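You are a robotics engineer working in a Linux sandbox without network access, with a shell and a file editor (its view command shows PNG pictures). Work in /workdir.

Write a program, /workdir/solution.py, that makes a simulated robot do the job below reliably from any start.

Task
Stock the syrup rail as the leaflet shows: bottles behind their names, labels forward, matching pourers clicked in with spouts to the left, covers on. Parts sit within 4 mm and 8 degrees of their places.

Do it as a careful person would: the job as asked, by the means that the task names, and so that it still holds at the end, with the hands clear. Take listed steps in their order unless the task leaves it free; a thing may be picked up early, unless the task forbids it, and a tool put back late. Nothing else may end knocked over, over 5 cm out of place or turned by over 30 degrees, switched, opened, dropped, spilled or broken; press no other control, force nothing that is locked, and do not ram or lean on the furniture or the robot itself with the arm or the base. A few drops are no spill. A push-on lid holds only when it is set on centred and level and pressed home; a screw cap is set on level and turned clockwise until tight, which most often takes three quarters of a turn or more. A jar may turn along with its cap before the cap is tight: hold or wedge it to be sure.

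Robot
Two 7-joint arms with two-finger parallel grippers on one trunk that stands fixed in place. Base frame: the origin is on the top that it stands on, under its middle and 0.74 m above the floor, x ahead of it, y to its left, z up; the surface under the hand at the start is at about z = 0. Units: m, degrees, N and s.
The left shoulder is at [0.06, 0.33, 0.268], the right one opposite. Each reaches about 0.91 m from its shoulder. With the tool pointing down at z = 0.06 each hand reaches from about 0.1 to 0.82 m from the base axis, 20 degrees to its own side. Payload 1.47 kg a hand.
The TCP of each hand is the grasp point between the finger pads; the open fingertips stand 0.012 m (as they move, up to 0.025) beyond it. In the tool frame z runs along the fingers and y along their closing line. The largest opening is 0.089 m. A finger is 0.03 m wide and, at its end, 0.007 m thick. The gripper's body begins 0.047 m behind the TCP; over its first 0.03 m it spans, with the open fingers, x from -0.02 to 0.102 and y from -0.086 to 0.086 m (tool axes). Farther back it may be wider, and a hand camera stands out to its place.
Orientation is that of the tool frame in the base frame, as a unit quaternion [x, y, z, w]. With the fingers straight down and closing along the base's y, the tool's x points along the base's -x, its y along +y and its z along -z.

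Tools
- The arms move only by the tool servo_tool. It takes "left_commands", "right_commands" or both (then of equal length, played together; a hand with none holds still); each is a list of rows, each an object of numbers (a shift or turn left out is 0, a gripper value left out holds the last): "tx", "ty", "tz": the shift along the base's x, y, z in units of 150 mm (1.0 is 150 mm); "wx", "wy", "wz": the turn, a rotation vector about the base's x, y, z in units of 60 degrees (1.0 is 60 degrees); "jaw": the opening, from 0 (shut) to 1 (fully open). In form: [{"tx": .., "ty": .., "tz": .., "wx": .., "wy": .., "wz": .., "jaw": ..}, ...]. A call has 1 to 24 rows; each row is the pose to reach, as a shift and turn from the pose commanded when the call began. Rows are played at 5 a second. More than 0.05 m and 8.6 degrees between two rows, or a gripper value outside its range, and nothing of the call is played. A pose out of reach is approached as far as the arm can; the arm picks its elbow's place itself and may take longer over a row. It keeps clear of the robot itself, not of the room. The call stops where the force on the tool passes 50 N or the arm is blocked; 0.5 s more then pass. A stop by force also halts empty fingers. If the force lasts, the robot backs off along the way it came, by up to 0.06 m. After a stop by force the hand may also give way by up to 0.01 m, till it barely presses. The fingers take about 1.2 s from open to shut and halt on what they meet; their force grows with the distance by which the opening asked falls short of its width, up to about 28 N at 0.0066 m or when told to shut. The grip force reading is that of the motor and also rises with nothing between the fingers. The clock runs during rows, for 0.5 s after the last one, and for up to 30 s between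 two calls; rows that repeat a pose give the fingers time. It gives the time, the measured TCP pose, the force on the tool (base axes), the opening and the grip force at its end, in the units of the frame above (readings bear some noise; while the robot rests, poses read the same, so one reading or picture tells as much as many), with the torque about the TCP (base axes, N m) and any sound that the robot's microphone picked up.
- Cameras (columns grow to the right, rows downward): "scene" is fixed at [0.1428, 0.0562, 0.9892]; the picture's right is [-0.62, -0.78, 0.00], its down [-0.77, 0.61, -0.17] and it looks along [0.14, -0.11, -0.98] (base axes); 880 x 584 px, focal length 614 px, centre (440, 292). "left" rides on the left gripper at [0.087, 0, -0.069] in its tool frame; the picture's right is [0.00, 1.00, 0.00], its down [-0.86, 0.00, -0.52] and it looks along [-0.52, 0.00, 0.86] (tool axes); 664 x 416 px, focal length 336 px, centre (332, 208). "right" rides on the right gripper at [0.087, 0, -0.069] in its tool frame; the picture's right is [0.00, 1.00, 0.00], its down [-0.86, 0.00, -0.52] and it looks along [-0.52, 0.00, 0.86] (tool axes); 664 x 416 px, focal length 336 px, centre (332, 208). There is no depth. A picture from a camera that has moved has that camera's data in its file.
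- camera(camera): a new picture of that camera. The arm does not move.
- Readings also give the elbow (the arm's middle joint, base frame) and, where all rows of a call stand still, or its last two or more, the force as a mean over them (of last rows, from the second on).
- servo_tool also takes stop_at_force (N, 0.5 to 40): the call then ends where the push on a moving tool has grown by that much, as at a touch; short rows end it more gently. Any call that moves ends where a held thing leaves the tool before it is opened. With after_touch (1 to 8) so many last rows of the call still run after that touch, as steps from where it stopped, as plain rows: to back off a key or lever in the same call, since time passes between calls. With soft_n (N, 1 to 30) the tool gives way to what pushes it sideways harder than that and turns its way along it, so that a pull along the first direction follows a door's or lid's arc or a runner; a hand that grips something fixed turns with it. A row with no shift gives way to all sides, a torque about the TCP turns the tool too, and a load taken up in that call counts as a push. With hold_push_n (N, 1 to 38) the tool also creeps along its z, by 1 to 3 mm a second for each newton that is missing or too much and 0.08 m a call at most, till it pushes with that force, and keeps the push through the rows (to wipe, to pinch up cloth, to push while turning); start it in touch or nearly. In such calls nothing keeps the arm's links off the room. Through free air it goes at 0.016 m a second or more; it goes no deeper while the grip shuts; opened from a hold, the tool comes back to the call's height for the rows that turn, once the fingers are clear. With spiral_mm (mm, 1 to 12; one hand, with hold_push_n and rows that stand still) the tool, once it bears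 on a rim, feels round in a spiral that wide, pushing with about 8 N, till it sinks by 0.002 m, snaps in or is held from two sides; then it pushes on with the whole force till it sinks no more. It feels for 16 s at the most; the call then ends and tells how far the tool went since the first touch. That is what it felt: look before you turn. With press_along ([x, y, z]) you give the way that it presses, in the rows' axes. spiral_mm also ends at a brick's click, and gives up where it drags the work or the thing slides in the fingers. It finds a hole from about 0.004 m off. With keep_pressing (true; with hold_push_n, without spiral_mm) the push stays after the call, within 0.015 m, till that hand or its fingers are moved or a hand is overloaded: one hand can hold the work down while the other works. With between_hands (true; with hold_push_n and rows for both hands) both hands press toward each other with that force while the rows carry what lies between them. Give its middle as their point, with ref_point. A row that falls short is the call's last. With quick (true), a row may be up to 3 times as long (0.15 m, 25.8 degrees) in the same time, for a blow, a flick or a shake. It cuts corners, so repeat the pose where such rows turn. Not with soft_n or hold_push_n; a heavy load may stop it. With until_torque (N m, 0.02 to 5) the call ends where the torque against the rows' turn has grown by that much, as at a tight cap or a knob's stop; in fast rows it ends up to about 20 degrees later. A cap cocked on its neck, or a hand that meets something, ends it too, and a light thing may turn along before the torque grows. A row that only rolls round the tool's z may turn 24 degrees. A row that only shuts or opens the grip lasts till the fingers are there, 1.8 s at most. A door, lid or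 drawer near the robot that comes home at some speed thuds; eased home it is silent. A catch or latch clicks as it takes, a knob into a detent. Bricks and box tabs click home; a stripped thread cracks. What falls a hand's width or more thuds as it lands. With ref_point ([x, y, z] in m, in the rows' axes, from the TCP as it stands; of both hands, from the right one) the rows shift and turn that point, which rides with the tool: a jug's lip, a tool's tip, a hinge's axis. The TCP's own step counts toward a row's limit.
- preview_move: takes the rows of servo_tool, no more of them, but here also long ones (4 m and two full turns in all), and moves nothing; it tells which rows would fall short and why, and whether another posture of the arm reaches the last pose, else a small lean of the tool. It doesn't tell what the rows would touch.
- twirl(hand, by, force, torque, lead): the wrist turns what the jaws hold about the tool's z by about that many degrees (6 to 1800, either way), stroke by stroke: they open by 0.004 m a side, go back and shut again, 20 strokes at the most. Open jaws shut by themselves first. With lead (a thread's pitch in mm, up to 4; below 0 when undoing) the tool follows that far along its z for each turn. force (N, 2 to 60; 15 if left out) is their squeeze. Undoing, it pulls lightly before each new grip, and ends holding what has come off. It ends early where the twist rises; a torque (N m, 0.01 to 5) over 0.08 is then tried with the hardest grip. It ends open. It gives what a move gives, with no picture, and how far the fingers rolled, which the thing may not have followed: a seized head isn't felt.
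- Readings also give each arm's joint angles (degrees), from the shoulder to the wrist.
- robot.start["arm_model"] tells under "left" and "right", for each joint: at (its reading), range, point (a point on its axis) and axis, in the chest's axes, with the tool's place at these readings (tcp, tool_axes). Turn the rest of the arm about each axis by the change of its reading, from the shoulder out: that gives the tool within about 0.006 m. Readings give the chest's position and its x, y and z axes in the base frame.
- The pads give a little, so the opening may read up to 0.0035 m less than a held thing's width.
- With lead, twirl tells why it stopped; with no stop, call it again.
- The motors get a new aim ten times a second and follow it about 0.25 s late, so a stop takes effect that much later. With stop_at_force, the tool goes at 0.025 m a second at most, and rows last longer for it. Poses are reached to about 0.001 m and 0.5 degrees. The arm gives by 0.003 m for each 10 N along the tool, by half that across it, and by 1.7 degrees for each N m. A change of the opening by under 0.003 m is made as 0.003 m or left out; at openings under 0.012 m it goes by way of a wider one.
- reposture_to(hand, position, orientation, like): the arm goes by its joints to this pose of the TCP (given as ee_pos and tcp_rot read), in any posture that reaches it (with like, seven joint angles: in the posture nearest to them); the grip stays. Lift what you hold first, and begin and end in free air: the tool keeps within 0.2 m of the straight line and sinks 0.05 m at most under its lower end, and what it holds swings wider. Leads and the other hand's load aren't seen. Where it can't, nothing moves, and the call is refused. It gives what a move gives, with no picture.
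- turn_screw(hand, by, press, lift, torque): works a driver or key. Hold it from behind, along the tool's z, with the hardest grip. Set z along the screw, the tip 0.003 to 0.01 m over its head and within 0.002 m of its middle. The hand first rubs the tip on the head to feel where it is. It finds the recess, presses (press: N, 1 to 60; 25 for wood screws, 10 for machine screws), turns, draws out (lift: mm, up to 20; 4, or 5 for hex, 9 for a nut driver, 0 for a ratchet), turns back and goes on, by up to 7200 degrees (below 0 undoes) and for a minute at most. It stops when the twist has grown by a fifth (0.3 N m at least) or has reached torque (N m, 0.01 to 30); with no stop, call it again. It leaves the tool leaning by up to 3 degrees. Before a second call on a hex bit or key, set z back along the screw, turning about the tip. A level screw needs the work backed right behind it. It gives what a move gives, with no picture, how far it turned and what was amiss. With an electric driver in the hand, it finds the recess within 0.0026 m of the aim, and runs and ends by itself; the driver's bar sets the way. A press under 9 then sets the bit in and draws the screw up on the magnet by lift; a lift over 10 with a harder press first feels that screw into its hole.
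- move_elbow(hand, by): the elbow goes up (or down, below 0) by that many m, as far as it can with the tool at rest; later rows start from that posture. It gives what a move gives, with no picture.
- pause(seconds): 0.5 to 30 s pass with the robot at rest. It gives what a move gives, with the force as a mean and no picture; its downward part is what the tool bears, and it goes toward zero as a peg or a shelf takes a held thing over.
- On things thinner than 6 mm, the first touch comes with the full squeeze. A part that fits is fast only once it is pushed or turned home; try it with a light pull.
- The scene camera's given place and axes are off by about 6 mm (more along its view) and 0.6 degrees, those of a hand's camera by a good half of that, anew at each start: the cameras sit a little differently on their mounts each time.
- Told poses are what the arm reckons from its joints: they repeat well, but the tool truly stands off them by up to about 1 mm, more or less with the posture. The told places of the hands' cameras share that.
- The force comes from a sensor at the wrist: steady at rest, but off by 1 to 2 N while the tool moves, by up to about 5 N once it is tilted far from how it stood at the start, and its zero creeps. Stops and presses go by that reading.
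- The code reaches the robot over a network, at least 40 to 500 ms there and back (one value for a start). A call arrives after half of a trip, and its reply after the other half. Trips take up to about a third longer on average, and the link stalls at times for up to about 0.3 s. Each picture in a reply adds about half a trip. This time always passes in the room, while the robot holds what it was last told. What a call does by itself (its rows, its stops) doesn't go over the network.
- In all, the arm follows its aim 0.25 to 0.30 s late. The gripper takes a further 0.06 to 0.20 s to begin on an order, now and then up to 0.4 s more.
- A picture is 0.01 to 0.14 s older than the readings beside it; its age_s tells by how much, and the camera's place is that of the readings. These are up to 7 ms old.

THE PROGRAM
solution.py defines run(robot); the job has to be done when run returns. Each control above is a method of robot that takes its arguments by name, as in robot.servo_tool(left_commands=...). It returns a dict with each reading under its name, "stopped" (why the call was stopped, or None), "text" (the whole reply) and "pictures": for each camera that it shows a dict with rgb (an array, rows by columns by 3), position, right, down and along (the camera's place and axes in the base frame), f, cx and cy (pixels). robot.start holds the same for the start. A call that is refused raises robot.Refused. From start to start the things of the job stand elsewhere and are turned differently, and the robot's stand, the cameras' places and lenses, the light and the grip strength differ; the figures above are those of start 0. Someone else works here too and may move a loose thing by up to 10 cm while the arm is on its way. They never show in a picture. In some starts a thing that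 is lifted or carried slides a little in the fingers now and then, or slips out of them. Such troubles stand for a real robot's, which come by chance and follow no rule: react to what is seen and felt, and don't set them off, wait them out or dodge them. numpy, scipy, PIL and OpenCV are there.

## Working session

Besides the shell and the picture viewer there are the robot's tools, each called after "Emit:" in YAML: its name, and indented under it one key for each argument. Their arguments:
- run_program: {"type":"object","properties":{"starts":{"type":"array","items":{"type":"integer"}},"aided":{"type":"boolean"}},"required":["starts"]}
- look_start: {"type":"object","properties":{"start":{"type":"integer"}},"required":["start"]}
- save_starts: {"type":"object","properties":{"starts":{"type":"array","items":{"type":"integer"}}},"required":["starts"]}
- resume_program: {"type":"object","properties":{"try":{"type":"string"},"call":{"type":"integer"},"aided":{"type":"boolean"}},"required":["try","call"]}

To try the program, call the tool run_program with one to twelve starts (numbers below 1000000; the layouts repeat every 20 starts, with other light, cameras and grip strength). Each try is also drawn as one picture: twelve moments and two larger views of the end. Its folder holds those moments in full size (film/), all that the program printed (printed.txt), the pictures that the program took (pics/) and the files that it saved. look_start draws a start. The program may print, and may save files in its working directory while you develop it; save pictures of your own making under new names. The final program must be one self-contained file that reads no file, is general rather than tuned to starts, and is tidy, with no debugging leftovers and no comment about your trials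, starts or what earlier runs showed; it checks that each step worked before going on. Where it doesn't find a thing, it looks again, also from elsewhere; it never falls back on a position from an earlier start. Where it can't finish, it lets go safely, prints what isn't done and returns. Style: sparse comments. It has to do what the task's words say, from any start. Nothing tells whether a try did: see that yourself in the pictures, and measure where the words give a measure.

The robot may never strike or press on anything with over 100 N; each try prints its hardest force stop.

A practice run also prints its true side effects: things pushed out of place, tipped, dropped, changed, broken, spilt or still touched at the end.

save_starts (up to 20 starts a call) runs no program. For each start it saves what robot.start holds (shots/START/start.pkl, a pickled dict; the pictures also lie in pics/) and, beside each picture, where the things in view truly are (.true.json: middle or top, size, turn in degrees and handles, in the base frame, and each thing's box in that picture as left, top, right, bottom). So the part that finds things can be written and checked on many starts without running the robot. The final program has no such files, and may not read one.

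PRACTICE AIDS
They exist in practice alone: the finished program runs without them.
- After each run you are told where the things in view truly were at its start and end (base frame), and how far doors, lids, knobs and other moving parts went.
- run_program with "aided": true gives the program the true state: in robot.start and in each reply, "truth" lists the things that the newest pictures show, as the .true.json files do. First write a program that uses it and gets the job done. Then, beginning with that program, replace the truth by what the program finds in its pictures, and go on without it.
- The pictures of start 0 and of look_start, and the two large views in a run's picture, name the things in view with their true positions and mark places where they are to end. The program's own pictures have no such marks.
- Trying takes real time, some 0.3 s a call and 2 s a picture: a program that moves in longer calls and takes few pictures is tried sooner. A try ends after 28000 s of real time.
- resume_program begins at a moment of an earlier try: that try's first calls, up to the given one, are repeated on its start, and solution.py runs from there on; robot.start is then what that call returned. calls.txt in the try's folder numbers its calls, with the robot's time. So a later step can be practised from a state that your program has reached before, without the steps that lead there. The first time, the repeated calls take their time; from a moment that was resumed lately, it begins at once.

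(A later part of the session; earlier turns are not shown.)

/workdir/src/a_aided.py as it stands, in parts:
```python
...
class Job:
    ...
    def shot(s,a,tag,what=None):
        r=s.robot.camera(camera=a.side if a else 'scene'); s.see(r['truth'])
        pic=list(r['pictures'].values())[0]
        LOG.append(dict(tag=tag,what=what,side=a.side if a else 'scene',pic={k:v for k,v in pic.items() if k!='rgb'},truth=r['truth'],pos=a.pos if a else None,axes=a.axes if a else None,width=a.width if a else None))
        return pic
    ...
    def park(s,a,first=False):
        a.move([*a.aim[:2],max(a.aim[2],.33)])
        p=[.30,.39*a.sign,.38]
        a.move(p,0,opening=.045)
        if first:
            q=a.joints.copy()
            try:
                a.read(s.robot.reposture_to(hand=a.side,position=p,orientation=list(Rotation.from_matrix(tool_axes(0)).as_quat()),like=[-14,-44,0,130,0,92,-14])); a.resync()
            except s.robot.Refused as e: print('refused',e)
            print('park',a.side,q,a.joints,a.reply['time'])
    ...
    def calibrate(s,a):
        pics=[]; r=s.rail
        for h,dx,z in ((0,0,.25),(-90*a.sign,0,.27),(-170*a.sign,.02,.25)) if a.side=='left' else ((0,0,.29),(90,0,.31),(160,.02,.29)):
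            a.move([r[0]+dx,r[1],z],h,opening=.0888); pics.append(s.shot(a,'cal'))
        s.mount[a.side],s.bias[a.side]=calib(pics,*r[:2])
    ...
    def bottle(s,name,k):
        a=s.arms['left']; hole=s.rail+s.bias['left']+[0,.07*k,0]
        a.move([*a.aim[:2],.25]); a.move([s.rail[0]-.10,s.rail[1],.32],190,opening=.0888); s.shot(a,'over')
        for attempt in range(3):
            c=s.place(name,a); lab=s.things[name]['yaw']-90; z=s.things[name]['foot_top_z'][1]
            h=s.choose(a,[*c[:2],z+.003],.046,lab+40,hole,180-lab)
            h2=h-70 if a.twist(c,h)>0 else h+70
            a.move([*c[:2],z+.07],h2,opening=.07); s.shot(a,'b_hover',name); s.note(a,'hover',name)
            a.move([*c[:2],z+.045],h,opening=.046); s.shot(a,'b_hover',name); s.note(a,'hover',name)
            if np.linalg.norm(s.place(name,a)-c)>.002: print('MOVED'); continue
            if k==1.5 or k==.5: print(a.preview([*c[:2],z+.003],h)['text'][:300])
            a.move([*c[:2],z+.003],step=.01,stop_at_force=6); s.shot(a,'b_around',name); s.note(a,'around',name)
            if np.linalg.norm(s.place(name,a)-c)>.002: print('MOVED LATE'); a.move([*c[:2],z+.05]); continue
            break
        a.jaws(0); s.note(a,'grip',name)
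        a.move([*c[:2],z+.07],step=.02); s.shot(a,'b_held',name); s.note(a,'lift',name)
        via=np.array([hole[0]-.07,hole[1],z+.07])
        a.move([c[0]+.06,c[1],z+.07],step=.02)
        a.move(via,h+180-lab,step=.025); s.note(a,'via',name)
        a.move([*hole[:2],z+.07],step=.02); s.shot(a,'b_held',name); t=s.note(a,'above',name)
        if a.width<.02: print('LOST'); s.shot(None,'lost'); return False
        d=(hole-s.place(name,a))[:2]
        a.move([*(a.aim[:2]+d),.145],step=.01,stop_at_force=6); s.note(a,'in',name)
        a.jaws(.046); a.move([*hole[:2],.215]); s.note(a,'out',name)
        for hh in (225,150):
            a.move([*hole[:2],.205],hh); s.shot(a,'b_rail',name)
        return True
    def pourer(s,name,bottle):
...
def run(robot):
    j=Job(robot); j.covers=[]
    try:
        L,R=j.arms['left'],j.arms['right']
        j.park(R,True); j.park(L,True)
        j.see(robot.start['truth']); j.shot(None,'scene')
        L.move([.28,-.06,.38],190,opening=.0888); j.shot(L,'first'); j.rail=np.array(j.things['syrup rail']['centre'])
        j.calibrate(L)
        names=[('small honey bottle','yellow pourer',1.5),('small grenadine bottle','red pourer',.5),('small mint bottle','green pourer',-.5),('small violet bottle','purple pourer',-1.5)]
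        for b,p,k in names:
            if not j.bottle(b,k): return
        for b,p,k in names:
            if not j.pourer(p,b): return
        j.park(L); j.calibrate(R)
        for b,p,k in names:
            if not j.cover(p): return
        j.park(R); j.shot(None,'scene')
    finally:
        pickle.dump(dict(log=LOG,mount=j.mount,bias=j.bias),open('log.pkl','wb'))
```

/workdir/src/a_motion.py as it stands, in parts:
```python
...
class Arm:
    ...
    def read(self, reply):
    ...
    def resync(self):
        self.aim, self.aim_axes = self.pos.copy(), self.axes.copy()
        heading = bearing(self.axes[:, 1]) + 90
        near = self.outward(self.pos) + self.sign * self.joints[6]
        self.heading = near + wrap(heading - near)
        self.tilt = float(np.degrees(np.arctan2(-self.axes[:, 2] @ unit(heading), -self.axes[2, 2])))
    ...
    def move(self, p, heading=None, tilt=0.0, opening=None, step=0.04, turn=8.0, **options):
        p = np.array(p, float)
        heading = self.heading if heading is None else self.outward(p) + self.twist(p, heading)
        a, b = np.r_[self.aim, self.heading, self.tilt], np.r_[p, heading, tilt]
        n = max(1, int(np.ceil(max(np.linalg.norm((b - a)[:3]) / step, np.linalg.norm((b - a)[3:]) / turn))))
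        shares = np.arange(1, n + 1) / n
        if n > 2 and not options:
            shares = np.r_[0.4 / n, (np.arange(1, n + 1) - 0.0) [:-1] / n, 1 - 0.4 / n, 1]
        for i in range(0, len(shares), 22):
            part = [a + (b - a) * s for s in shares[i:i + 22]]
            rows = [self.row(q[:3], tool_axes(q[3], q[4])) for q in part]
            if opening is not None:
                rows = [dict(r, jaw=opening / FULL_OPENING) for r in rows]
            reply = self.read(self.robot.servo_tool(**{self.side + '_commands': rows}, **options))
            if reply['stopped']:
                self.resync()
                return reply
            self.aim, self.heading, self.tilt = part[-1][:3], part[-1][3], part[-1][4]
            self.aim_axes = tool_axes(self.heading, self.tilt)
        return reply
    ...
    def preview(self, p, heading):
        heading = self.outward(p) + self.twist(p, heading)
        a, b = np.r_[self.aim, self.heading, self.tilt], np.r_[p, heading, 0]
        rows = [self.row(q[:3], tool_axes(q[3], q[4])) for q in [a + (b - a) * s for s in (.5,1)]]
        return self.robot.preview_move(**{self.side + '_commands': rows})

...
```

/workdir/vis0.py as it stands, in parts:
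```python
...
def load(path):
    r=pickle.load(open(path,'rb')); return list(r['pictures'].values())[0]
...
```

Emit:
run_program:
  starts: [13]

```text
start 13: the program ran to its end; ended at 36 s after 216 calls; force stops 0; side effects: none; picture: runs/007_start13/film.png
truly, at the start (base frame, m): small grenadine bottle middle [0.211, -0.23, 0.08], turned -115.0 degrees; small mint bottle middle [0.211, 0.02, 0.08], turned -75.0 degrees; dust cover middle [0.33, -0.365, 0.039], turned -90.0 degrees; small violet bottle middle [0.201, -0.063, 0.08], turned -140.0 degrees; dust cover middle [0.342, -0.301, 0.039], turned -90.0 degrees; yellow pourer middle [0.324, 0.13, 0.051], turned -20.0 degrees; red pourer middle [0.266, 0.13, 0.051], turned 110.0 degrees; green pourer middle [0.382, 0.13, 0.051], turned -150.0 degrees; purple pourer middle [0.208, 0.13, 0.051], turned 40.0 degrees; syrup leaflet middle [0.575, -0.105, 0.133], turned -90.0 degrees; syrup rail middle [0.35, -0.105, 0.037], turned -90.0 degrees; black prep board middle [0.305, -0.105, 0.006], turned -90.0 degrees; pourer block middle [0.295, 0.13, 0.023], turned -90.0 degrees
truly, at the end (base frame, m): small honey bottle middle [0.203, -0.147, 0.08], turned -50.0 degrees; dust cover middle [0.26, -0.365, 0.039], turned -90.0 degrees; small grenadine bottle middle [0.211, -0.23, 0.08], turned -115.0 degrees; dust cover middle [0.272, -0.301, 0.039], turned -90.0 degrees; small mint bottle middle [0.211, 0.02, 0.08], turned -75.0 degrees; dust cover middle [0.33, -0.365, 0.039], turned -90.0 degrees; small violet bottle middle [0.201, -0.063, 0.08], turned -140.0 degrees; dust cover middle [0.342, -0.301, 0.039], turned -90.0 degrees; yellow pourer middle [0.324, 0.13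, 0.051], turned -20.0 degrees; red pourer middle [0.266, 0.13, 0.051], turned 110.0 degrees; green pourer middle [0.382, 0.13, 0.051], turned -150.0 degrees; purple pourer middle [0.208, 0.13, 0.051], turned 40.0 degrees; syrup rail middle [0.35, -0.105, 0.037], turned -90.0 degrees; black prep board middle [0.305, -0.105, 0.006], turned -90.0 degrees; pourer block middle [0.295, 0.13, 0.023], turned -90.0 degrees; syrup leaflet middle [0.575, -0.105, 0.133], turned -90.0 degrees
dict_keys(['stopped', 'text', 'every row is in reach', 'pictures'])
right (0.194, -0.232, 0.151)  ok   ok   ok   ok   ok   ok   ok   ???  ok   ok   ok   ok  
right (0.224, -0.234, 0.151)  ok   ok   ok   ok   ok   ok   ok   ok   ok   ok   ok   ok  
right (0.26, -0.365, 0.063)  ok   ok   ok   ok   ok   ok   ok   ok   ok   ok   ok   ok  
      right hand would fall short: row 2 (row 2: joint 4, 7 at its end (1 is at the shoulder); short by 0.043 m and 23.0 degrees; no clear posture reaches the last pose from here; it does with the tool turn
right (0.22, -0.33, 0.063)  ok   ok   ok   ok   ok   ok   ???  ???  ok   ok   ok   ok  
      right hand would fall short: row 2 (row 2: joint 4, 7 at its end (1 is at the shoulder); short by 0.058 m and 30.0 degrees; no clear posture reaches the last pose from here; it does with the tool turn
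right (0.18, -0.35, 0.063)  ???  ???  ???  ???  ???  ???  ???  ???  ???  ???  ???  ??? 
left (0.194, -0.232, 0.151)  arm  arm  arm  arm  arm  arm  arm  arm  arm  arm  arm  arm 
left (0.17, -0.26, 0.151)  arm  arm  arm  arm  arm  arm  arm  arm  arm  arm  arm  arm 
left (0.17, 0, 0.151)  ok   ok   ok   ok   ok   ok   ok   ok   ok   ok   ok   ok  
left (0.35, -0.21, 0.2)  ok   ok   ok   ok   ok   ok   ok   ok   ok   ok   ok   ok  
[80, 0, -88, 95, 0, 85, 0] [ 0.5319 -0.3962  0.3616] [-0.0001 -0.0001 -1.    ]
[ -3.9 -32.6 -15.5 118.    7.9  93.7 -19. ] [-0.0559, -0.3362, 0.5419]
left (0.194, -0.232, 0.151)  ok   ok   ok   arm  ok   ok   arm  arm  ok   ok   ok   ok  
left (0.17, -0.26, 0.151)  arm  arm  ok   arm  arm  arm  arm  arm  arm  arm  arm  arm 
left (0.17, 0, 0.151)  ok   ok   ok   ok   ok   ok   ok   ok   ok   ok   ok   ok  
left (0.35, -0.21, 0.2)  ok   ok   ok   ok   ok   ok   ok   ok   ok   ok   ok   ok  
[120, 15, -125, 105, -10, 85, 0] [ 0.4828 -0.3949  0.3672] [-0.0594 -0.3738 -0.9256]
[ 113.8   17.6 -120.7  105.1   -7.1   84.5   -2.7] [0.076, -0.254, 0.5548]
left (0.194, -0.232, 0.151)  ok   ok   ok   ok   ok   ok   ok   arm  ok   ok   ok   ok  
left (0.17, -0.26, 0.151)  ok   ok   ok   ok   arm  ok   arm  arm  arm  ok   arm  ok  
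left (0.17, 0, 0.151)  ok   ok   ok   ok   ok   ok   ok   ok   ok   ok   ok   ok  
left (0.35, -0.21, 0.2)  ok   ok   ok   ok   ok   ok   ok   ok   ok   ok   ok   ok
```

```bash
cd /workdir; cat runs/007_start13/printed.txt; python3 -c "
from PIL import Image; import glob, numpy as np
Image.fromarray(np.hstack([np.array(Image.open(f))[:,:,:3] for f in sorted(glob.glob('runs/007_start13/pics/*scene.png'))[1:]])).save('v/a.png')"
```

```text
dict_keys(['stopped', 'text', 'every row is in reach', 'pictures'])
right (0.194, -0.232, 0.151)  ok   ok   ok   ok   ok   ok   ok   ???  ok   ok   ok   ok  
right (0.224, -0.234, 0.151)  ok   ok   ok   ok   ok   ok   ok   ok   ok   ok   ok   ok  
right (0.26, -0.365, 0.063)  ok   ok   ok   ok   ok   ok   ok   ok   ok   ok   ok   ok  
      right hand would fall short: row 2 (row 2: joint 4, 7 at its end (1 is at the shoulder); short by 0.043 m and 23.0 degrees; no clear posture reaches the last pose from here; it does with the tool turn
right (0.22, -0.33, 0.063)  ok   ok   ok   ok   ok   ok   ???  ???  ok   ok   ok   ok  
      right hand would fall short: row 2 (row 2: joint 4, 7 at its end (1 is at the shoulder); short by 0.058 m and 30.0 degrees; no clear posture reaches the last pose from here; it does with the tool turn
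right (0.18, -0.35, 0.063)  ???  ???  ???  ???  ???  ???  ???  ???  ???  ???  ???  ??? 
left (0.194, -0.232, 0.151)  arm  arm  arm  arm  arm  arm  arm  arm  arm  arm  arm  arm 
left (0.17, -0.26, 0.151)  arm  arm  arm  arm  arm  arm  arm  arm  arm  arm  arm  arm 
left (0.17, 0, 0.151)  ok   ok   ok   ok   ok   ok   ok   ok   ok   ok   ok   ok  
left (0.35, -0.21, 0.2)  ok   ok   ok   ok   ok   ok   ok   ok   ok   ok   ok   ok  
[80, 0, -88, 95, 0, 85, 0] [ 0.5319 -0.3962  0.3616] [-0.0001 -0.0001 -1.    ]
[ -3.9 -32.6 -15.5 118.    7.9  93.7 -19. ] [-0.0559, -0.3362, 0.5419]
left (0.194, -0.232, 0.151)  ok   ok   ok   arm  ok   ok   arm  arm  ok   ok   ok   ok  
left (0.17, -0.26, 0.151)  arm  arm  ok   arm  arm  arm  arm  arm  arm  arm  arm  arm 
left (0.17, 0, 0.151)  ok   ok   ok   ok   ok   ok   ok   ok   ok   ok   ok   ok  
left (0.35, -0.21, 0.2)  ok   ok   ok   ok   ok   ok   ok   ok   ok   ok   ok   ok  
[120, 15, -125, 105, -10, 85, 0] [ 0.4828 -0.3949  0.3672] [-0.0594 -0.3738 -0.9256]
[ 113.8   17.6 -120.7  105.1   -7.1   84.5   -2.7] [0.076, -0.254, 0.5548]
left (0.194, -0.232, 0.151)  ok   ok   ok   ok   ok   ok   ok   arm  ok   ok   ok   ok  
left (0.17, -0.26, 0.151)  ok   ok   ok   ok   arm  ok   arm  arm  arm  ok   arm  ok  
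left (0.17, 0, 0.151)  ok   ok   ok   ok   ok   ok   ok   ok   ok   ok   ok   ok  
left (0.35, -0.21, 0.2)  ok   ok   ok   ok   ok   ok   ok   ok   ok   ok   ok   ok  
```

View /workdir/v/a.png

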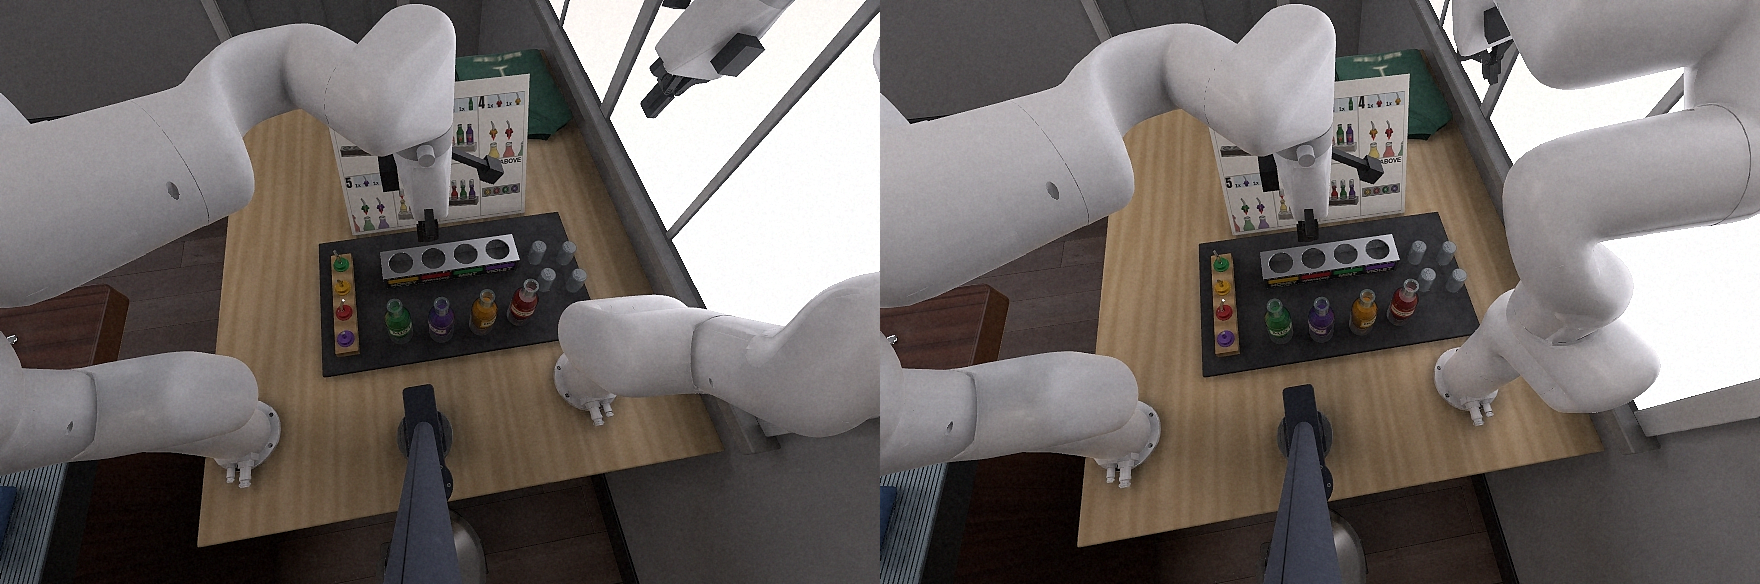

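```bash
cd /workdir; python3 - <<'E'
s=open('src/a_motion.py').read()
s=s.replace("""            if reply['stopped']:
                self.resync()
""","""            if reply['stopped'] or np.linalg.norm(self.pos-part[-1][:3])>.004:
                if not reply['stopped']: print('SHORT',p,heading,self.pos,reply['text'][-200:])
                self.resync()
""")
open('src/a_motion.py','w').write(s)
s=open('src/a_aided.py').read()
s=s.replace("        if first:\n","        if False:\n")
s=s.replace("a=s.arms['left']; hole=s.rail+s.bias['left']","a=s.arms['right']; hole=s.rail+s.bias['right']")
s=s.replace("a.move([s.rail[0]-.10,s.rail[1],.32],190,opening=.0888)","a.move([s.rail[0]-.08,s.rail[1],.33],175,opening=.0888)")
s=s.replace("lab+40,hole","lab-40,hole").replace("            if k==1.5 or k==.5: print(a.preview([*c[:2],z+.003],h)['text'][:300])\n","")
s=s.replace("for hh in (225,150):","for hh in (135,175):")
s=s.replace("""        L.move([.28,-.06,.38],190,opening=.0888); j.shot(L,'first'); j.rail=np.array(j.things['syrup rail']['centre'])
        j.calibrate(L)""","""        R.move([.38,-.08,.40],0,opening=.0888); j.shot(R,'first'); j.rail=np.array(j.things['syrup rail']['centre'])
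        j.calibrate(R)""")
s=s.replace("""        for b,p,k in names:
            if not j.pourer(p,b): return
        j.park(L); j.calibrate(R)""","""        j.park(R); j.calibrate(L)
        for b,p,k in names:
            if not j.pourer(p,b): return
        j.park(L)""")
s=s.replace("((0,0,.25),(-90*a.sign,0,.27),(-170*a.sign,.02,.25)) if a.side=='left' else ((0,0,.29),(90,0,.31),(160,.02,.29))","((0,0,.29),(-90*a.sign,0,.31),(-170*a.sign,.02,.27))")
open('src/a_aided.py','w').write(s)
E
cat src/a_motion.py src/a_aided.py > solution.py
```

```text
(no output)
```

Emit:
run_program:
  starts: [3,8]
  aided: true

```text
start 3: the program ran to its end; ended at 528 s after 305 calls; force stops 1, the hardest at 52 N; side effects: none; picture: runs/008_start3/film.png
truly, at the start (base frame, m): small honey bottle middle [0.203, -0.147, 0.08], turned -50.0 degrees; dust cover middle [0.26, -0.365, 0.039], turned -90.0 degrees; small grenadine bottle middle [0.194, -0.232, 0.08], turned -139.0 degrees; dust cover middle [0.272, -0.301, 0.039], turned -90.0 degrees; small mint bottle middle [0.2, 0.04, 0.08], turned 14.0 degrees; dust cover middle [0.33, -0.365, 0.039], turned -90.0 degrees; small violet bottle middle [0.201, -0.063, 0.08], turned -140.0 degrees; dust cover middle [0.327, -0.293, 0.039], turned 36.0 degrees; yellow pourer middle [0.324, 0.13, 0.051], turned -20.0 degrees; red pourer middle [0.266, 0.13, 0.051], turned 110.0 degrees; green pourer middle [0.382, 0.13, 0.051], turned -150.0 degrees; purple pourer middle [0.208, 0.13, 0.051], turned 40.0 degrees; syrup leaflet middle [0.575, -0.105, 0.133], turned -90.0 degrees; syrup rail middle [0.35, -0.105, 0.037], turned -90.0 degrees; black prep board middle [0.305, -0.105, 0.006],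 turned -90.0 degrees; pourer block middle [0.295, 0.13, 0.023], turned -90.0 degrees
truly, at the end (base frame, m): small honey bottle middle [0.35, 0.0, 0.088], turned -45.0 degrees; dust cover middle [0.35, 0.0, 0.186], turned -135.0 degrees; small grenadine bottle middle [0.35, -0.071, 0.088], turned -89.0 degrees; dust cover middle [0.351, -0.141, 0.186], turned -109.0 degrees; small mint bottle middle [0.351, -0.141, 0.088], turned -91.0 degrees; dust cover middle [0.35, -0.07, 0.186], turned -135.0 degrees; small violet bottle middle [0.351, -0.211, 0.088], turned -87.0 degrees; dust cover middle [0.351, -0.211, 0.186], turned 1.0 degrees; yellow pourer middle [0.35, 0.0, 0.173], turned -90.0 degrees; red pourer middle [0.35, -0.071, 0.173], turned -90.0 degrees; green pourer middle [0.351, -0.141, 0.173], turned -90.0 degrees; purple pourer middle [0.351, -0.211, 0.173], turned -90.0 degrees; pourer block middle [0.295, 0.13, 0.023], turned -90.0 degrees
s so far: 2, the hardest at 52 N']
 476.4 lift     dust cover     err [-0.5 -0.9  0.6] w 0.0312 F 0.1 rel [ 0.3  0.3 24.6] ([0.272, -0.302, 0.059], -90.0, 0) ['stops so far: 2, the hardest at 52 N']
 479.5 up       dust cover     err [-0.8 -1.2  0.6] w 0.0312 F 0.0 rel [ 0.7  0.1 24.6] ([0.272, -0.302, 0.261], -90.0, 0) ['stops so far: 2, the hardest at 52 N']
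 481.9 above    dust cover     err [-0.4  0.1  0.1] w 0.0312 F 0.3 rel [ 1.4  0.1 24.1] ([0.352, -0.141, 0.261], -110.0, 0) ['stops so far: 2, the hardest at 52 N']
 486.6 on       dust cover     err [0. 0. 0.] w 0.0332 F 0.8 rel [ 0.7 -0.4 23.9] ([0.351, -0.141, 0.186], -110.0, 0) ['stops so far: 2, the hardest at 52 N', 'stopped in row 9 (right hand): the force on the tool changed by as muc']
 489.2 out      dust cover     err [-0.5 -0.7  0.7] w 0.0464 F 0.0 rel [ 0.2 -0.7 79.7] ([0.351, -0.141, 0.186], -109.0, 0) ['stops so far: 2, the hardest at 52 N']
   choose [131.668  35.      0.005 -10.   ]
 499.2 hover    dust cover     err [-1.   0.1  0. ] w 0.07 F 0.2 rel [ -66.1 -139.    13.8] ([0.351, -0.141, 0.186], -109.0, 0) ['stops so far: 2, the hardest at 52 N']
 504.6 hover    dust cover     err [-0.9 -0.3  0.4] w 0.046 F 0.4 rel [ 0.9  0.4 74.4] ([0.327, -0.293, 0.039], 36.0, 0) ['stops so far: 2, the hardest at 52 N']
 507.8 around   dust cover     err [-0.6  0.1  0.6] w 0.046 F 0.2 rel [ 0.4  0.5 24.6] ([0.327, -0.293, 0.039], 36.0, 0) ['stops so far: 2, the hardest at 52 N']
 509.9 grip     dust cover     err [-0.4  0.1  0.9] w 0.032 F 0.6 rel [ 0.2  0.4 24.9] ([0.327, -0.293, 0.039], 36.0, 0) ['stops so far: 2, the hardest at 52 N']
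 511.2 lift     dust cover     err [-0.9 -0.1  0.1] w 0.032 F 0.2 rel [-0.  -0.1 25.1] ([0.326, -0.293, 0.058], 36.0, 0) ['stops so far: 2, the hardest at 52 N']
 514.2 up       dust cover     err [-0.8 -0.5  0.3] w 0.032 F 0.0 rel [ 0.3  0.9 24.3] ([0.327, -0.294, 0.261], 36.0, 0) ['stops so far: 2, the hardest at 52 N']
 516.5 above    dust cover     err [-0.3  0.   0.1] w 0.032 F 0.1 rel [ 0.3  0.  25.1] ([0.351, -0.211, 0.26], 1.0, 0) ['stops so far: 2, the hardest at 52 N']
 521.1 on       dust cover     err [0. 0. 0.] w 0.032 F 0.8 rel [ 0.4 -0.3 24.8] ([0.351, -0.211, 0.186], 1.0, 0) ['stops so far: 2, the hardest at 52 N', 'stopped in row 9 (right hand): the force on the tool changed by as muc']
 523.8 out      dust cover     err [-0.4  0.1  0.2] w 0.0456 F 0.0 rel [ 0.2  0.3 79.2] ([0.351, -0.211, 0.186], 1.0, 0) ['stops so far: 2, the hardest at 52 N']

start 8: the program ran to its end; ended at 444 s after 306 calls; force stops 1, the hardest at 53 N; side effects: none; picture: runs/008_start8/film.png
truly, at the start (base frame, m): small honey bottle middle [0.203, -0.147, 0.08], turned -50.0 degrees; dust cover middle [0.26, -0.365, 0.039], turned -90.0 degrees; small grenadine bottle middle [0.192, -0.235, 0.08], turned 142.0 degrees; dust cover middle [0.272, -0.301, 0.039], turned -90.0 degrees; small mint bottle middle [0.211, 0.02, 0.08], turned -75.0 degrees; dust cover middle [0.33, -0.365, 0.039], turned -90.0 degrees; small violet bottle middle [0.201, -0.063, 0.08], turned -140.0 degrees; dust cover middle [0.356, -0.305, 0.039], turned 163.0 degrees; yellow pourer middle [0.324, 0.13, 0.051], turned -20.0 degrees; red pourer middle [0.266, 0.13, 0.051], turned 110.0 degrees; green pourer middle [0.382, 0.13, 0.051], turned -150.0 degrees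; purple pourer middle [0.208, 0.13, 0.051], turned 40.0 degrees; syrup leaflet middle [0.575, -0.105, 0.133], turned -90.0 degrees; syrup rail middle [0.35, -0.105, 0.037], turned -90.0 degrees; pourer block middle [0.295, 0.13, 0.023], turned -90.0 degrees; black prep board middle [0.305, -0.105, 0.006], turned -90.0 degrees
truly, at the end (base frame, m): small honey bottle middle [0.351, -0.001, 0.088], turned -29.0 degrees; dust cover middle [0.351, -0.001, 0.186], turned -135.0 degrees; small grenadine bottle middle [0.351, -0.071, 0.088], turned -90.0 degrees; dust cover middle [0.351, -0.212, 0.186], turned -109.0 degrees; small mint bottle middle [0.351, -0.141, 0.088], turned -88.0 degrees; dust cover middle [0.352, -0.071, 0.186], turned -136.0 degrees; small violet bottle middle [0.351, -0.211, 0.088], turned -90.0 degrees; dust cover middle [0.351, -0.141, 0.186], turned 113.0 degrees; yellow pourer middle [0.351, -0.001, 0.173], turned -82.0 degrees; red pourer middle [0.351, -0.071, 0.173], turned -91.0 degrees; green pourer middle [0.351, -0.141, 0.173], turned -89.0 degrees; purple pourer middle [0.351, -0.211, 0.173], turned -90.0 degrees; pourer block middle [0.295, 0.13, 0.023], turned -90.0 degrees
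 hardest at 53 N']
 399.7 lift     dust cover     err [ 0.3 -0.4  0.4] w 0.0316 F -0.6 rel [ 0.1 -0.6 24.4] ([0.356, -0.305, 0.059], 163.0, 0) ['stops so far: 2, the hardest at 53 N']
 402.2 up       dust cover     err [-0.1 -1.   0. ] w 0.0316 F -0.3 rel [ 0.8 -0.6 24. ] ([0.356, -0.305, 0.261], 163.0, 0) ['stops so far: 2, the hardest at 53 N']
 404.6 above    dust cover     err [-0.3 -0.3  0.2] w 0.0316 F 0.1 rel [ 0.1 -0.3 24.2] ([0.351, -0.141, 0.261], 113.0, 0) ['stops so far: 2, the hardest at 53 N']
 408.7 on       dust cover     err [0. 0. 0.] w 0.0336 F 0.6 rel [-0.2 -0.8 24.6] ([0.351, -0.141, 0.186], 113.0, 0) ['stops so far: 2, the hardest at 53 N', 'stopped in row 9 (right hand): the force on the tool changed by as muc']
 410.9 out      dust cover     err [ 0.  -0.1  0.5] w 0.0464 F -0.1 rel [-0.   0.2 79.5] ([0.351, -0.141, 0.186], 113.0, 0) ['stops so far: 2, the hardest at 53 N']
   choose [215.     20.      0.013 -25.   ]
 419.9 hover    dust cover     err [ 0.2  0.7 -0.5] w 0.07 F -0.1 rel [  0.6   0.5 160.5] ([0.272, -0.301, 0.039], -90.0, 0) ['stops so far: 2, the hardest at 53 N']
 424.4 hover    dust cover     err [ 0.2  0.1 -0.5] w 0.046 F -0.1 rel [ 0.1  0.3 73.5] ([0.272, -0.301, 0.039], -90.0, 0) ['stops so far: 2, the hardest at 53 N']
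 427.6 around   dust cover     err [-0.3 -0.1 -0.1] w 0.046 F -0.3 rel [ 0.4  0.1 23.9] ([0.272, -0.301, 0.039], -90.0, 0) ['stops so far: 2, the hardest at 53 N']
 429.1 grip     dust cover     err [-0.1 -0.2  0. ] w 0.0316 F 0.5 rel [ 0.6 -1.  24. ] ([0.272, -0.3, 0.039], -90.0, 0) ['stops so far: 2, the hardest at 53 N']
 430.1 lift     dust cover     err [ 0.2 -0.1  0.4] w 0.0316 F -0.4 rel [ 0.3 -1.  24.4] ([0.272, -0.3, 0.059], -90.0, 0) ['stops so far: 2, the hardest at 53 N']
 432.6 up       dust cover     err [-0.2 -0.2  0.7] w 0.0316 F -0.4 rel [ 0.7 -1.  23.7] ([0.272, -0.3, 0.262], -90.0, 0) ['stops so far: 2, the hardest at 53 N']
 434.4 above    dust cover     err [ 0.1  1.1 -0.4] w 0.0316 F -0.2 rel [ 0.9 -0.9 23.6] ([0.352, -0.209, 0.261], -110.0, 0) ['stops so far: 2, the hardest at 53 N']
 438.5 on       dust cover     err [0. 0. 0.] w 0.0332 F 0.5 rel [ 0.3  0.1 23.8] ([0.351, -0.212, 0.186], -109.0, 0) ['stops so far: 2, the hardest at 53 N', 'stopped in row 9 (right hand): the force on the tool changed by as muc']
 440.7 out      dust cover     err [-0.2 -1.4  0.5] w 0.046 F -0.3 rel [ 0.3 -0.1 79.5] ([0.351, -0.212, 0.186], -109.0, 0) ['stops so far: 2, the hardest at 53 N']
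```

```bash
cd /workdir; ls runs
```

```text
002_start1
003_start0
004_start0
005_start3
006_start3
007_start13
008_start3
008_start8
```

```bash
cd /workdir; for s in 3 8; do echo == $s; grep -v -E "hover|via| up |dust cover" runs/008_start$s/printed.txt | sed -E "s/stopped in row [0-9]+ \((left|right) hand\): the force on the tool changed by as mu.?.?/F/; s/'stops so far[^']*',? ?//; s/small //; s/ +/ /g" | cut -c1-170 | grep -E "honey|SHORT|MOVED|calib|yellow|snap"; done
```

```text
== 3
calib [ 0.3703 2.7534 -2.0916] [-0.1626 -0.1814 0.0777] [0.3023 0.1872] 0.15693874498670143
 43.1 around honey bo err [-0.2 -0.4 -0.3] w 0.046 F 0.1 rel [ 0.3 0.4 70.7] ([0.203, -0.147, 0.08], -50.0, 0) []
 45.4 grip honey bo err [-0.1 -0.4 -0.1] w 0.0264 F 0.3 rel [ 0.3 0.3 70.9] ([0.203, -0.147, 0.08], -50.0, 0) []
 47.4 lift honey bo err [-0. -0.7 0.2] w 0.0264 F -3.5 rel [ 0.6 0.4 71.2] ([0.203, -0.147, 0.147], -50.0, 0) []
 54.2 above honey bo err [ 0.1 0. -0.2] w 0.0264 F -3.4 rel [ 0.2 -0.1 70.8] ([0.35, 0.0, 0.147], -46.0, 0) []
 58.2 in honey bo err [0. 0. 0.] w 0.0264 F -2.3 rel [ 0. -0.3 70.9] ([0.35, 0.0, 0.088], -45.0, 0) ['F]
 61.1 out honey bo err [-0.2 0.2 -0.4] w 0.046 F -0.3 rel [ -0.2 0.2 126.6] ([0.35, 0.0, 0.088], -45.0, 0) []
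calib [-1.5085 -0.1544 -6.8736] [-0.0514 -0.466 0.2137] [0.5503 0.403 ] 0.2177436946828613
 213.4 around yellow pourer err [ 0.1 0.2 -0.6] w 0.038 F -0.4 rel [-0.1 0.2 10.9] ([0.324, 0.13, 0.051], -20.0, 0) []
 215.3 grip yellow pourer err [ 0.1 0.2 -0.4] w 0.0268 F -0.2 rel [-0.1 0.2 11.1] ([0.324, 0.13, 0.051], -20.0, 0) []
 216.6 lift yellow pourer err [ 0.2 -0.3 0.4] w 0.0268 F -0.7 rel [-0.3 -0.2 10.9] ([0.324, 0.13, 0.082], -20.0, 0) []
 223.5 above yellow pourer err [ 0.2 -0.2 0. ] w 0.0268 F 0.1 rel [-0.3 -0.7 11. ] ([0.351, 0.0, 0.219], -90.0, 0) []
 227.0 in yellow pourer err [0. 0. 0.] w 0.0268 F 0.9 rel [-0.3 -0.8 11.6] ([0.351, 0.0, 0.174], -90.0, 0) ['F']
 229.4 press20 yellow pourer err [0. 0. 0.] w 0.0268 F 0.0 rel [-0.2 0.2 11.2] ([0.35, -0.001, 0.173], -90.0, 0) ['heard: snap', 'F']
 232.1 out yellow pourer err [-0.2 1.9 0.4] w 0.0396 F -0.5 rel [ 2.5 -0.3 82.4] ([0.35, 0.0, 0.173], -90.0, 0) []
 271.4 press20 red pourer err [0. 0. 0.] w 0.0264 F -2.2 rel [ 0.2 0.3 12.2] ([0.35, -0.071, 0.173], -90.0, 0) ['heard: snap', 'F']
SHORT [ 0.3509 -0.1392 0.1705] -90.16208162922305 [ 0.3523 -0.1407 0.1861] 6]
 318.4 press40 green pourer err [0. 0. 0.] w 0.0268 F 1.8 rel [ 0.8 -0.5 11.5] ([0.352, -0.142, 0.173], -91.0, 1) ['heard: snap', 'stopped in row 9 (left hand): the force
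SHORT [ 0.3516 -0.2117 0.1698] -89.83752140648755 [ 0.3523 -0.2126 0.1854] a turn about the tool's z of: [140.0, -230.0]
SHORT [ 0.3523 -0.2126 0.1694] -90.00028656200047 [ 0.3533 -0.214 0.1845] he tool's z of: [140.0, -230.0]
heard: snap
 365.9 press40 purple pourer err [0. 0. 0.] w 0.0268 F 43.7 rel [-0.5 -0.2 10.5] ([0.353, -0.214, 0.174], -90.0, 1) ['heard: snap', ]
SHORT [ 0.3516 -0.2096 0.255 ] -89.99971343799947 [ 0.3497 -0.2073 0.2232] eft joints allow a turn about the tool's z of: [140.0, -230.0]
== 8
calib [-0.4211 0.797 -2.9365] [ 0.2514 -0.1162 0.1429] [-0.3349 0.6422] 0.18723221814348368
 37.2 around honey bo err [-0.2 -0.3 -0.4] w 0.046 F 0.1 rel [ 0.4 0. 70.6] ([0.203, -0.147, 0.08], -50.0, 0) []
 38.7 grip honey bo err [-0.1 -0.2 -0.3] w 0.0268 F 0.1 rel [ 0.4 -0.1 70.7] ([0.203, -0.147, 0.08], -50.0, 0) []
 40.5 lift honey bo err [ 0.2 -0.1 0.3] w 0.0268 F -3.2 rel [ 0.4 -0.4 71.3] ([0.203, -0.147, 0.147], -50.0, 0) []
 46.2 above honey bo err [ 0.4 -0.2 0. ] w 0.0268 F -3.2 rel [ 0.4 0.1 71. ] ([0.35, 0.0, 0.147], -30.0, 0) []
 49.8 in honey bo err [0. 0. 0.] w 0.0268 F -2.7 rel [ 0.7 0.4 70.8] ([0.35, 0.001, 0.088], -30.0, 0) ['F]
 52.0 out honey bo err [ 0.2 -0.6 -0.7] w 0.0464 F -0.2 rel [ 0.5 1.7 126.3] ([0.351, 0.001, 0.088], -30.0, 0) []
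calib [ 0.5105 0.564 -1.3298] [0.4116 0.0627 0.1386] [ 0.6639 -0.0869] 0.21132071939940017
 178.7 around yellow pourer err [ 0.5 -0.2 0. ] w 0.0376 F -0.1 rel [-0.6 -0. 11.5] ([0.324, 0.13, 0.051], -20.0, 0) []
 180.2 grip yellow pourer err [ 0.2 -0.2 -0.1] w 0.0268 F 0.0 rel [ 0. 0.8 11.4] ([0.324, 0.129, 0.051], -20.0, 0) []
 181.2 lift yellow pourer err [-0.2 0.3 -0.2] w 0.0268 F -0.4 rel [ 0.2 0.2 11.3] ([0.324, 0.13, 0.081], -20.0, 0) []
 187.1 above yellow pourer err [ 0. -0.1 -0.2] w 0.0268 F -0.5 rel [-0.2 -1. 11.8] ([0.352, 0.001, 0.218], -83.0, 0) []
 190.0 in yellow pourer err [0. 0. 0.] w 0.0268 F 0.3 rel [ 0. -0.6 11.9] ([0.352, 0.0, 0.174], -83.0, 0) ['F']
 192.1 press20 yellow pourer err [0. 0. 0.] w 0.0268 F 1.0 rel [ 0.2 -0.1 11.9] ([0.351, 0.0, 0.174], -83.0, 0) ['F']
 194.7 press30 yellow pourer err [0. 0. 0.] w 0.0268 F 2.7 rel [ 0.7 -0.8 10.8] ([0.353, -0.003, 0.175], -83.0, 1) ['F']
SHORT [ 0.3529 -0.0023 0.1698] -90.16225259398945 [ 0.3539 -0.0044 0.185 ] t joints allow a turn about the tool's z of: [130.0, -210.0]
heard: snap
 196.9 press40 yellow pourer err [0. 0. 0.] w 0.0268 F 32.7 rel [-0.4 -0.8 12. ] ([0.354, -0.004, 0.173], -83.0, 2) ['heard: snap', ]
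SHORT [0.3517 0.0009 0.255 ] -90.16293969218077 [0.3506 0.0032 0.2388] 1, -0.1361, 0.484]
 200.4 out yellow pourer err [0. 0. 0.] w 0.0396 F -0.6 rel [ 4.7 -0.5 65.8] ([0.351, -0.001, 0.173], -82.0, 0) []
 232.8 press20 red pourer err [0. 0. 0.] w 0.0264 F -1.3 rel [ 1.3 -0.1 15.4] ([0.351, -0.071, 0.173], -91.0, 0) ['heard: snap', 'F']
SHORT [ 0.3515 -0.14 0.1704] -89.83745921755873 [ 0.3529 -0.1419 0.1862] ]
 271.1 press40 green pourer err [0. 0. 0.] w 0.0268 F 2.0 rel [-0.3 0.2 11.8] ([0.352, -0.142, 0.173], -90.0, 1) ['heard: snap', 'stopped in row 8 (left hand): the force 
SHORT [ 0.3509 -0.212 0.1699] -89.83791901929587 [ 0.3519 -0.2121 0.1847] the tool's z of: [140.0, -190.0]
heard: snap
 308.7 press30 purple pourer err [0. 0. 0.] w 0.0268 F 22.3 rel [-0.1 0.2 11.7] ([0.351, -0.212, 0.173], -90.0, 0) ['heard: snap', ]
SHORT [ 0.3507 -0.2111 0.255 ] -89.8379238830223 [ 0.3489 -0.2101 0.2401] ft joints allow a turn about the tool's z of: [140.0, -220.0]
```

```bash
cd /workdir; cat > ds.py <<'E'
import pickle,glob,numpy as np
from PIL import Image
np.set_printoptions(suppress=True,precision=3,linewidth=200)
def load_run(d):
    D=pickle.load(open(d+'/log.pkl','rb'))
    F=[f for f in sorted(glob.glob(d+'/pics/*.png'),key=lambda f:int(f.split('/')[-1].split('_')[0])) if not f.split('/')[-1].startswith('000')]
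    assert len(F)==len(D['log']),(len(F),len(D['log']))
    for f,e in zip(F,D['log']): e['file']=f; e['run']=d; e['mount']=D['mount'].get(e['side'],np.zeros(6)); e['bias']=D['bias'].get(e['side'],np.zeros(3))
    return D['log']
def pic(e): return dict(e['pic'],rgb=np.array(Image.open(e['file']).convert('RGB')))
def sheet(ims,n,path,k=1):
    import cv2
    ims=[cv2.resize(i,None,fx=k,fy=k,interpolation=cv2.INTER_AREA if k<1 else cv2.INTER_CUBIC) if k!=1 else i for i in ims]
    H=max(i.shape[0] for i in ims);W=max(i.shape[1] for i in ims)
    ims=[np.pad(i,((0,H-i.shape[0]),(0,W-i.shape[1]),(0,0))) for i in ims]
    ims+=[np.zeros_like(ims[0])]*(-len(ims)%n)
    Image.fromarray(np.vstack([np.hstack(ims[i:i+n]) for i in range(0,len(ims),n)])).save(path)
E
for s in 3 8; do grep -E "honey|yellow" runs/008_start$s/printed.txt | grep -E "via|lift| up |above"| cut -c1-150; done; python3 -c "
from ds import *
ims=[]
for s in (3,8):
  L=load_run(f'runs/008_start{s}')
  for e in L:
    if e['tag']=='b_held' and 'honey' in e['what']:
        print(np.degrees(np.arctan2(e['axes'][1,0],e['axes'][0,0]))); ims.append(pic(e)['rgb'][50:400,200:470])
sheet(ims,4,'v/a.png')
"
```

```text
  39.5 hover    small honey bo err [0. 0. 0.] w 0.046 F -0.1 rel [  1.7  -0.6 128.6] ([0.203, -0.147, 0.08], -50.0, 0) ['the right forearm leant on so
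  47.4 lift     small honey bo err [-0.  -0.7  0.2] w 0.0264 F -3.5 rel [ 0.6  0.4 71.2] ([0.203, -0.147, 0.147], -50.0, 0) ['stops so far: 1']
  52.1 via      small honey bo err [-0.3  0.6 -0.1] w 0.0264 F -3.5 rel [ 0.3  0.5 70.9] ([0.28, 0.001, 0.147], -46.0, 0) ['stops so far: 1']
  54.2 above    small honey bo err [ 0.1  0.  -0.2] w 0.0264 F -3.4 rel [ 0.2 -0.1 70.8] ([0.35, 0.0, 0.147], -46.0, 0) ['stops so far: 1']
 216.6 lift     yellow pourer  err [ 0.2 -0.3  0.4] w 0.0268 F -0.7 rel [-0.3 -0.2 10.9] ([0.324, 0.13, 0.082], -20.0, 0) ['stops so far: 1']
 219.4 up       yellow pourer  err [-0.4  0.3  0.5] w 0.0268 F -0.6 rel [ 0.4  0.1 11.5] ([0.324, 0.13, 0.254], -20.0, 0) ['stops so far: 1']
 222.5 via      yellow pourer  err [ 0.  -0.4 -0.5] w 0.0268 F -1.0 rel [-0.5  0.1 11.5] ([0.35, 0.0, 0.253], -90.0, 0) ['stops so far: 1']
 223.5 above    yellow pourer  err [ 0.2 -0.2  0. ] w 0.0268 F 0.1 rel [-0.3 -0.7 11. ] ([0.351, 0.0, 0.219], -90.0, 0) ['stops so far: 1']
  33.9 hover    small honey bo err [0. 0. 0.] w 0.046 F -0.1 rel [  1.   -0.5 134.7] ([0.203, -0.147, 0.08], -50.0, 0) ['the right forearm leant on so
  40.5 lift     small honey bo err [ 0.2 -0.1  0.3] w 0.0268 F -3.2 rel [ 0.4 -0.4 71.3] ([0.203, -0.147, 0.147], -50.0, 0) ['stops so far: 1']
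  44.4 via      small honey bo err [-0.2  0.4 -0.5] w 0.0268 F -3.1 rel [ 0.3 -0.6 70.5] ([0.279, 0.0, 0.147], -30.0, 0) ['stops so far: 1']
  46.2 above    small honey bo err [ 0.4 -0.2  0. ] w 0.0268 F -3.2 rel [ 0.4  0.1 71. ] ([0.35, 0.0, 0.147], -30.0, 0) ['stops so far: 1']
 181.2 lift     yellow pourer  err [-0.2  0.3 -0.2] w 0.0268 F -0.4 rel [ 0.2  0.2 11.3] ([0.324, 0.13, 0.081], -20.0, 0) ['stops so far: 1']
 183.5 up       yellow pourer  err [-0.4 -0.1 -0.2] w 0.0268 F -0.5 rel [ 0.3 -0.3 11.8] ([0.324, 0.13, 0.253], -20.0, 0) ['stops so far: 1']
 186.3 via      yellow pourer  err [-0.4 -0.2 -0.6] w 0.0268 F -0.7 rel [-0.3 -0.3 11.4] ([0.351, 0.001, 0.253], -90.0, 0) ['stops so far: 1']
 187.1 above    yellow pourer  err [ 0.  -0.1 -0.2] w 0.0268 F -0.5 rel [-0.2 -1.  11.8] ([0.352, 0.001, 0.218], -83.0, 0) ['stops so far: 1']
135.48263970718207
139.7596314036135
119.74253663847624
139.86721308057776
```

View /workdir/v/a.png

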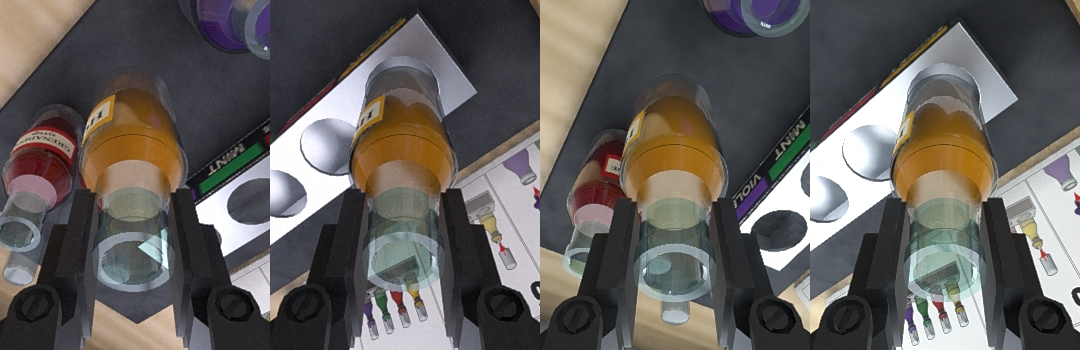

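```bash
cd /workdir; grep -h -B3 "leant" runs/008_start3/printed.txt | cut -c1-260; grep -h "leant" runs/008_start8/printed.txt | cut -c1-260; ls runs/008_start3/film; python3 -c "
from ds import *
import glob
F=sorted(glob.glob('runs/008_start3/film/*'))
sheet([np.array(Image.open(f).convert('RGB')) for f in F[1:3]],2,'v/a.png',.8)
"
```

```text
calib [ 0.3703  2.7534 -2.0916] [-0.1626 -0.1814  0.0777] [0.3023 0.1872] 0.15693874498670143
   choose [ 240.    -180.       0.026    0.   ]
  36.3 hover    small honey bo err [ 0.6 -0.2 -0.7] w 0.07 F -0.1 rel [  0.6  -0.7 137.3] ([0.203, -0.147, 0.08], -50.0, 0) []
  39.5 hover    small honey bo err [0. 0. 0.] w 0.046 F -0.1 rel [  1.7  -0.6 128.6] ([0.203, -0.147, 0.08], -50.0, 0) ['the right forearm leant on something, up to 27 N', 'stops so far: 1', 'stopped in row 6 (right hand): the arm was blocked (forearm on somet
  33.9 hover    small honey bo err [0. 0. 0.] w 0.046 F -0.1 rel [  1.   -0.5 134.7] ([0.203, -0.147, 0.08], -50.0, 0) ['the right forearm leant on something, up to 20 N', 'stops so far: 1', 'stopped in row 4 (right hand): the arm was blocked (forearm on somet
00_0s.png
01_21s.png
02_50s.png
03_81s.png
04_109s.png
05_140s.png
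06_189s.png
07_240s.png
08_300s.png
09_374s.png
10_464s.png
11_528s.png
```

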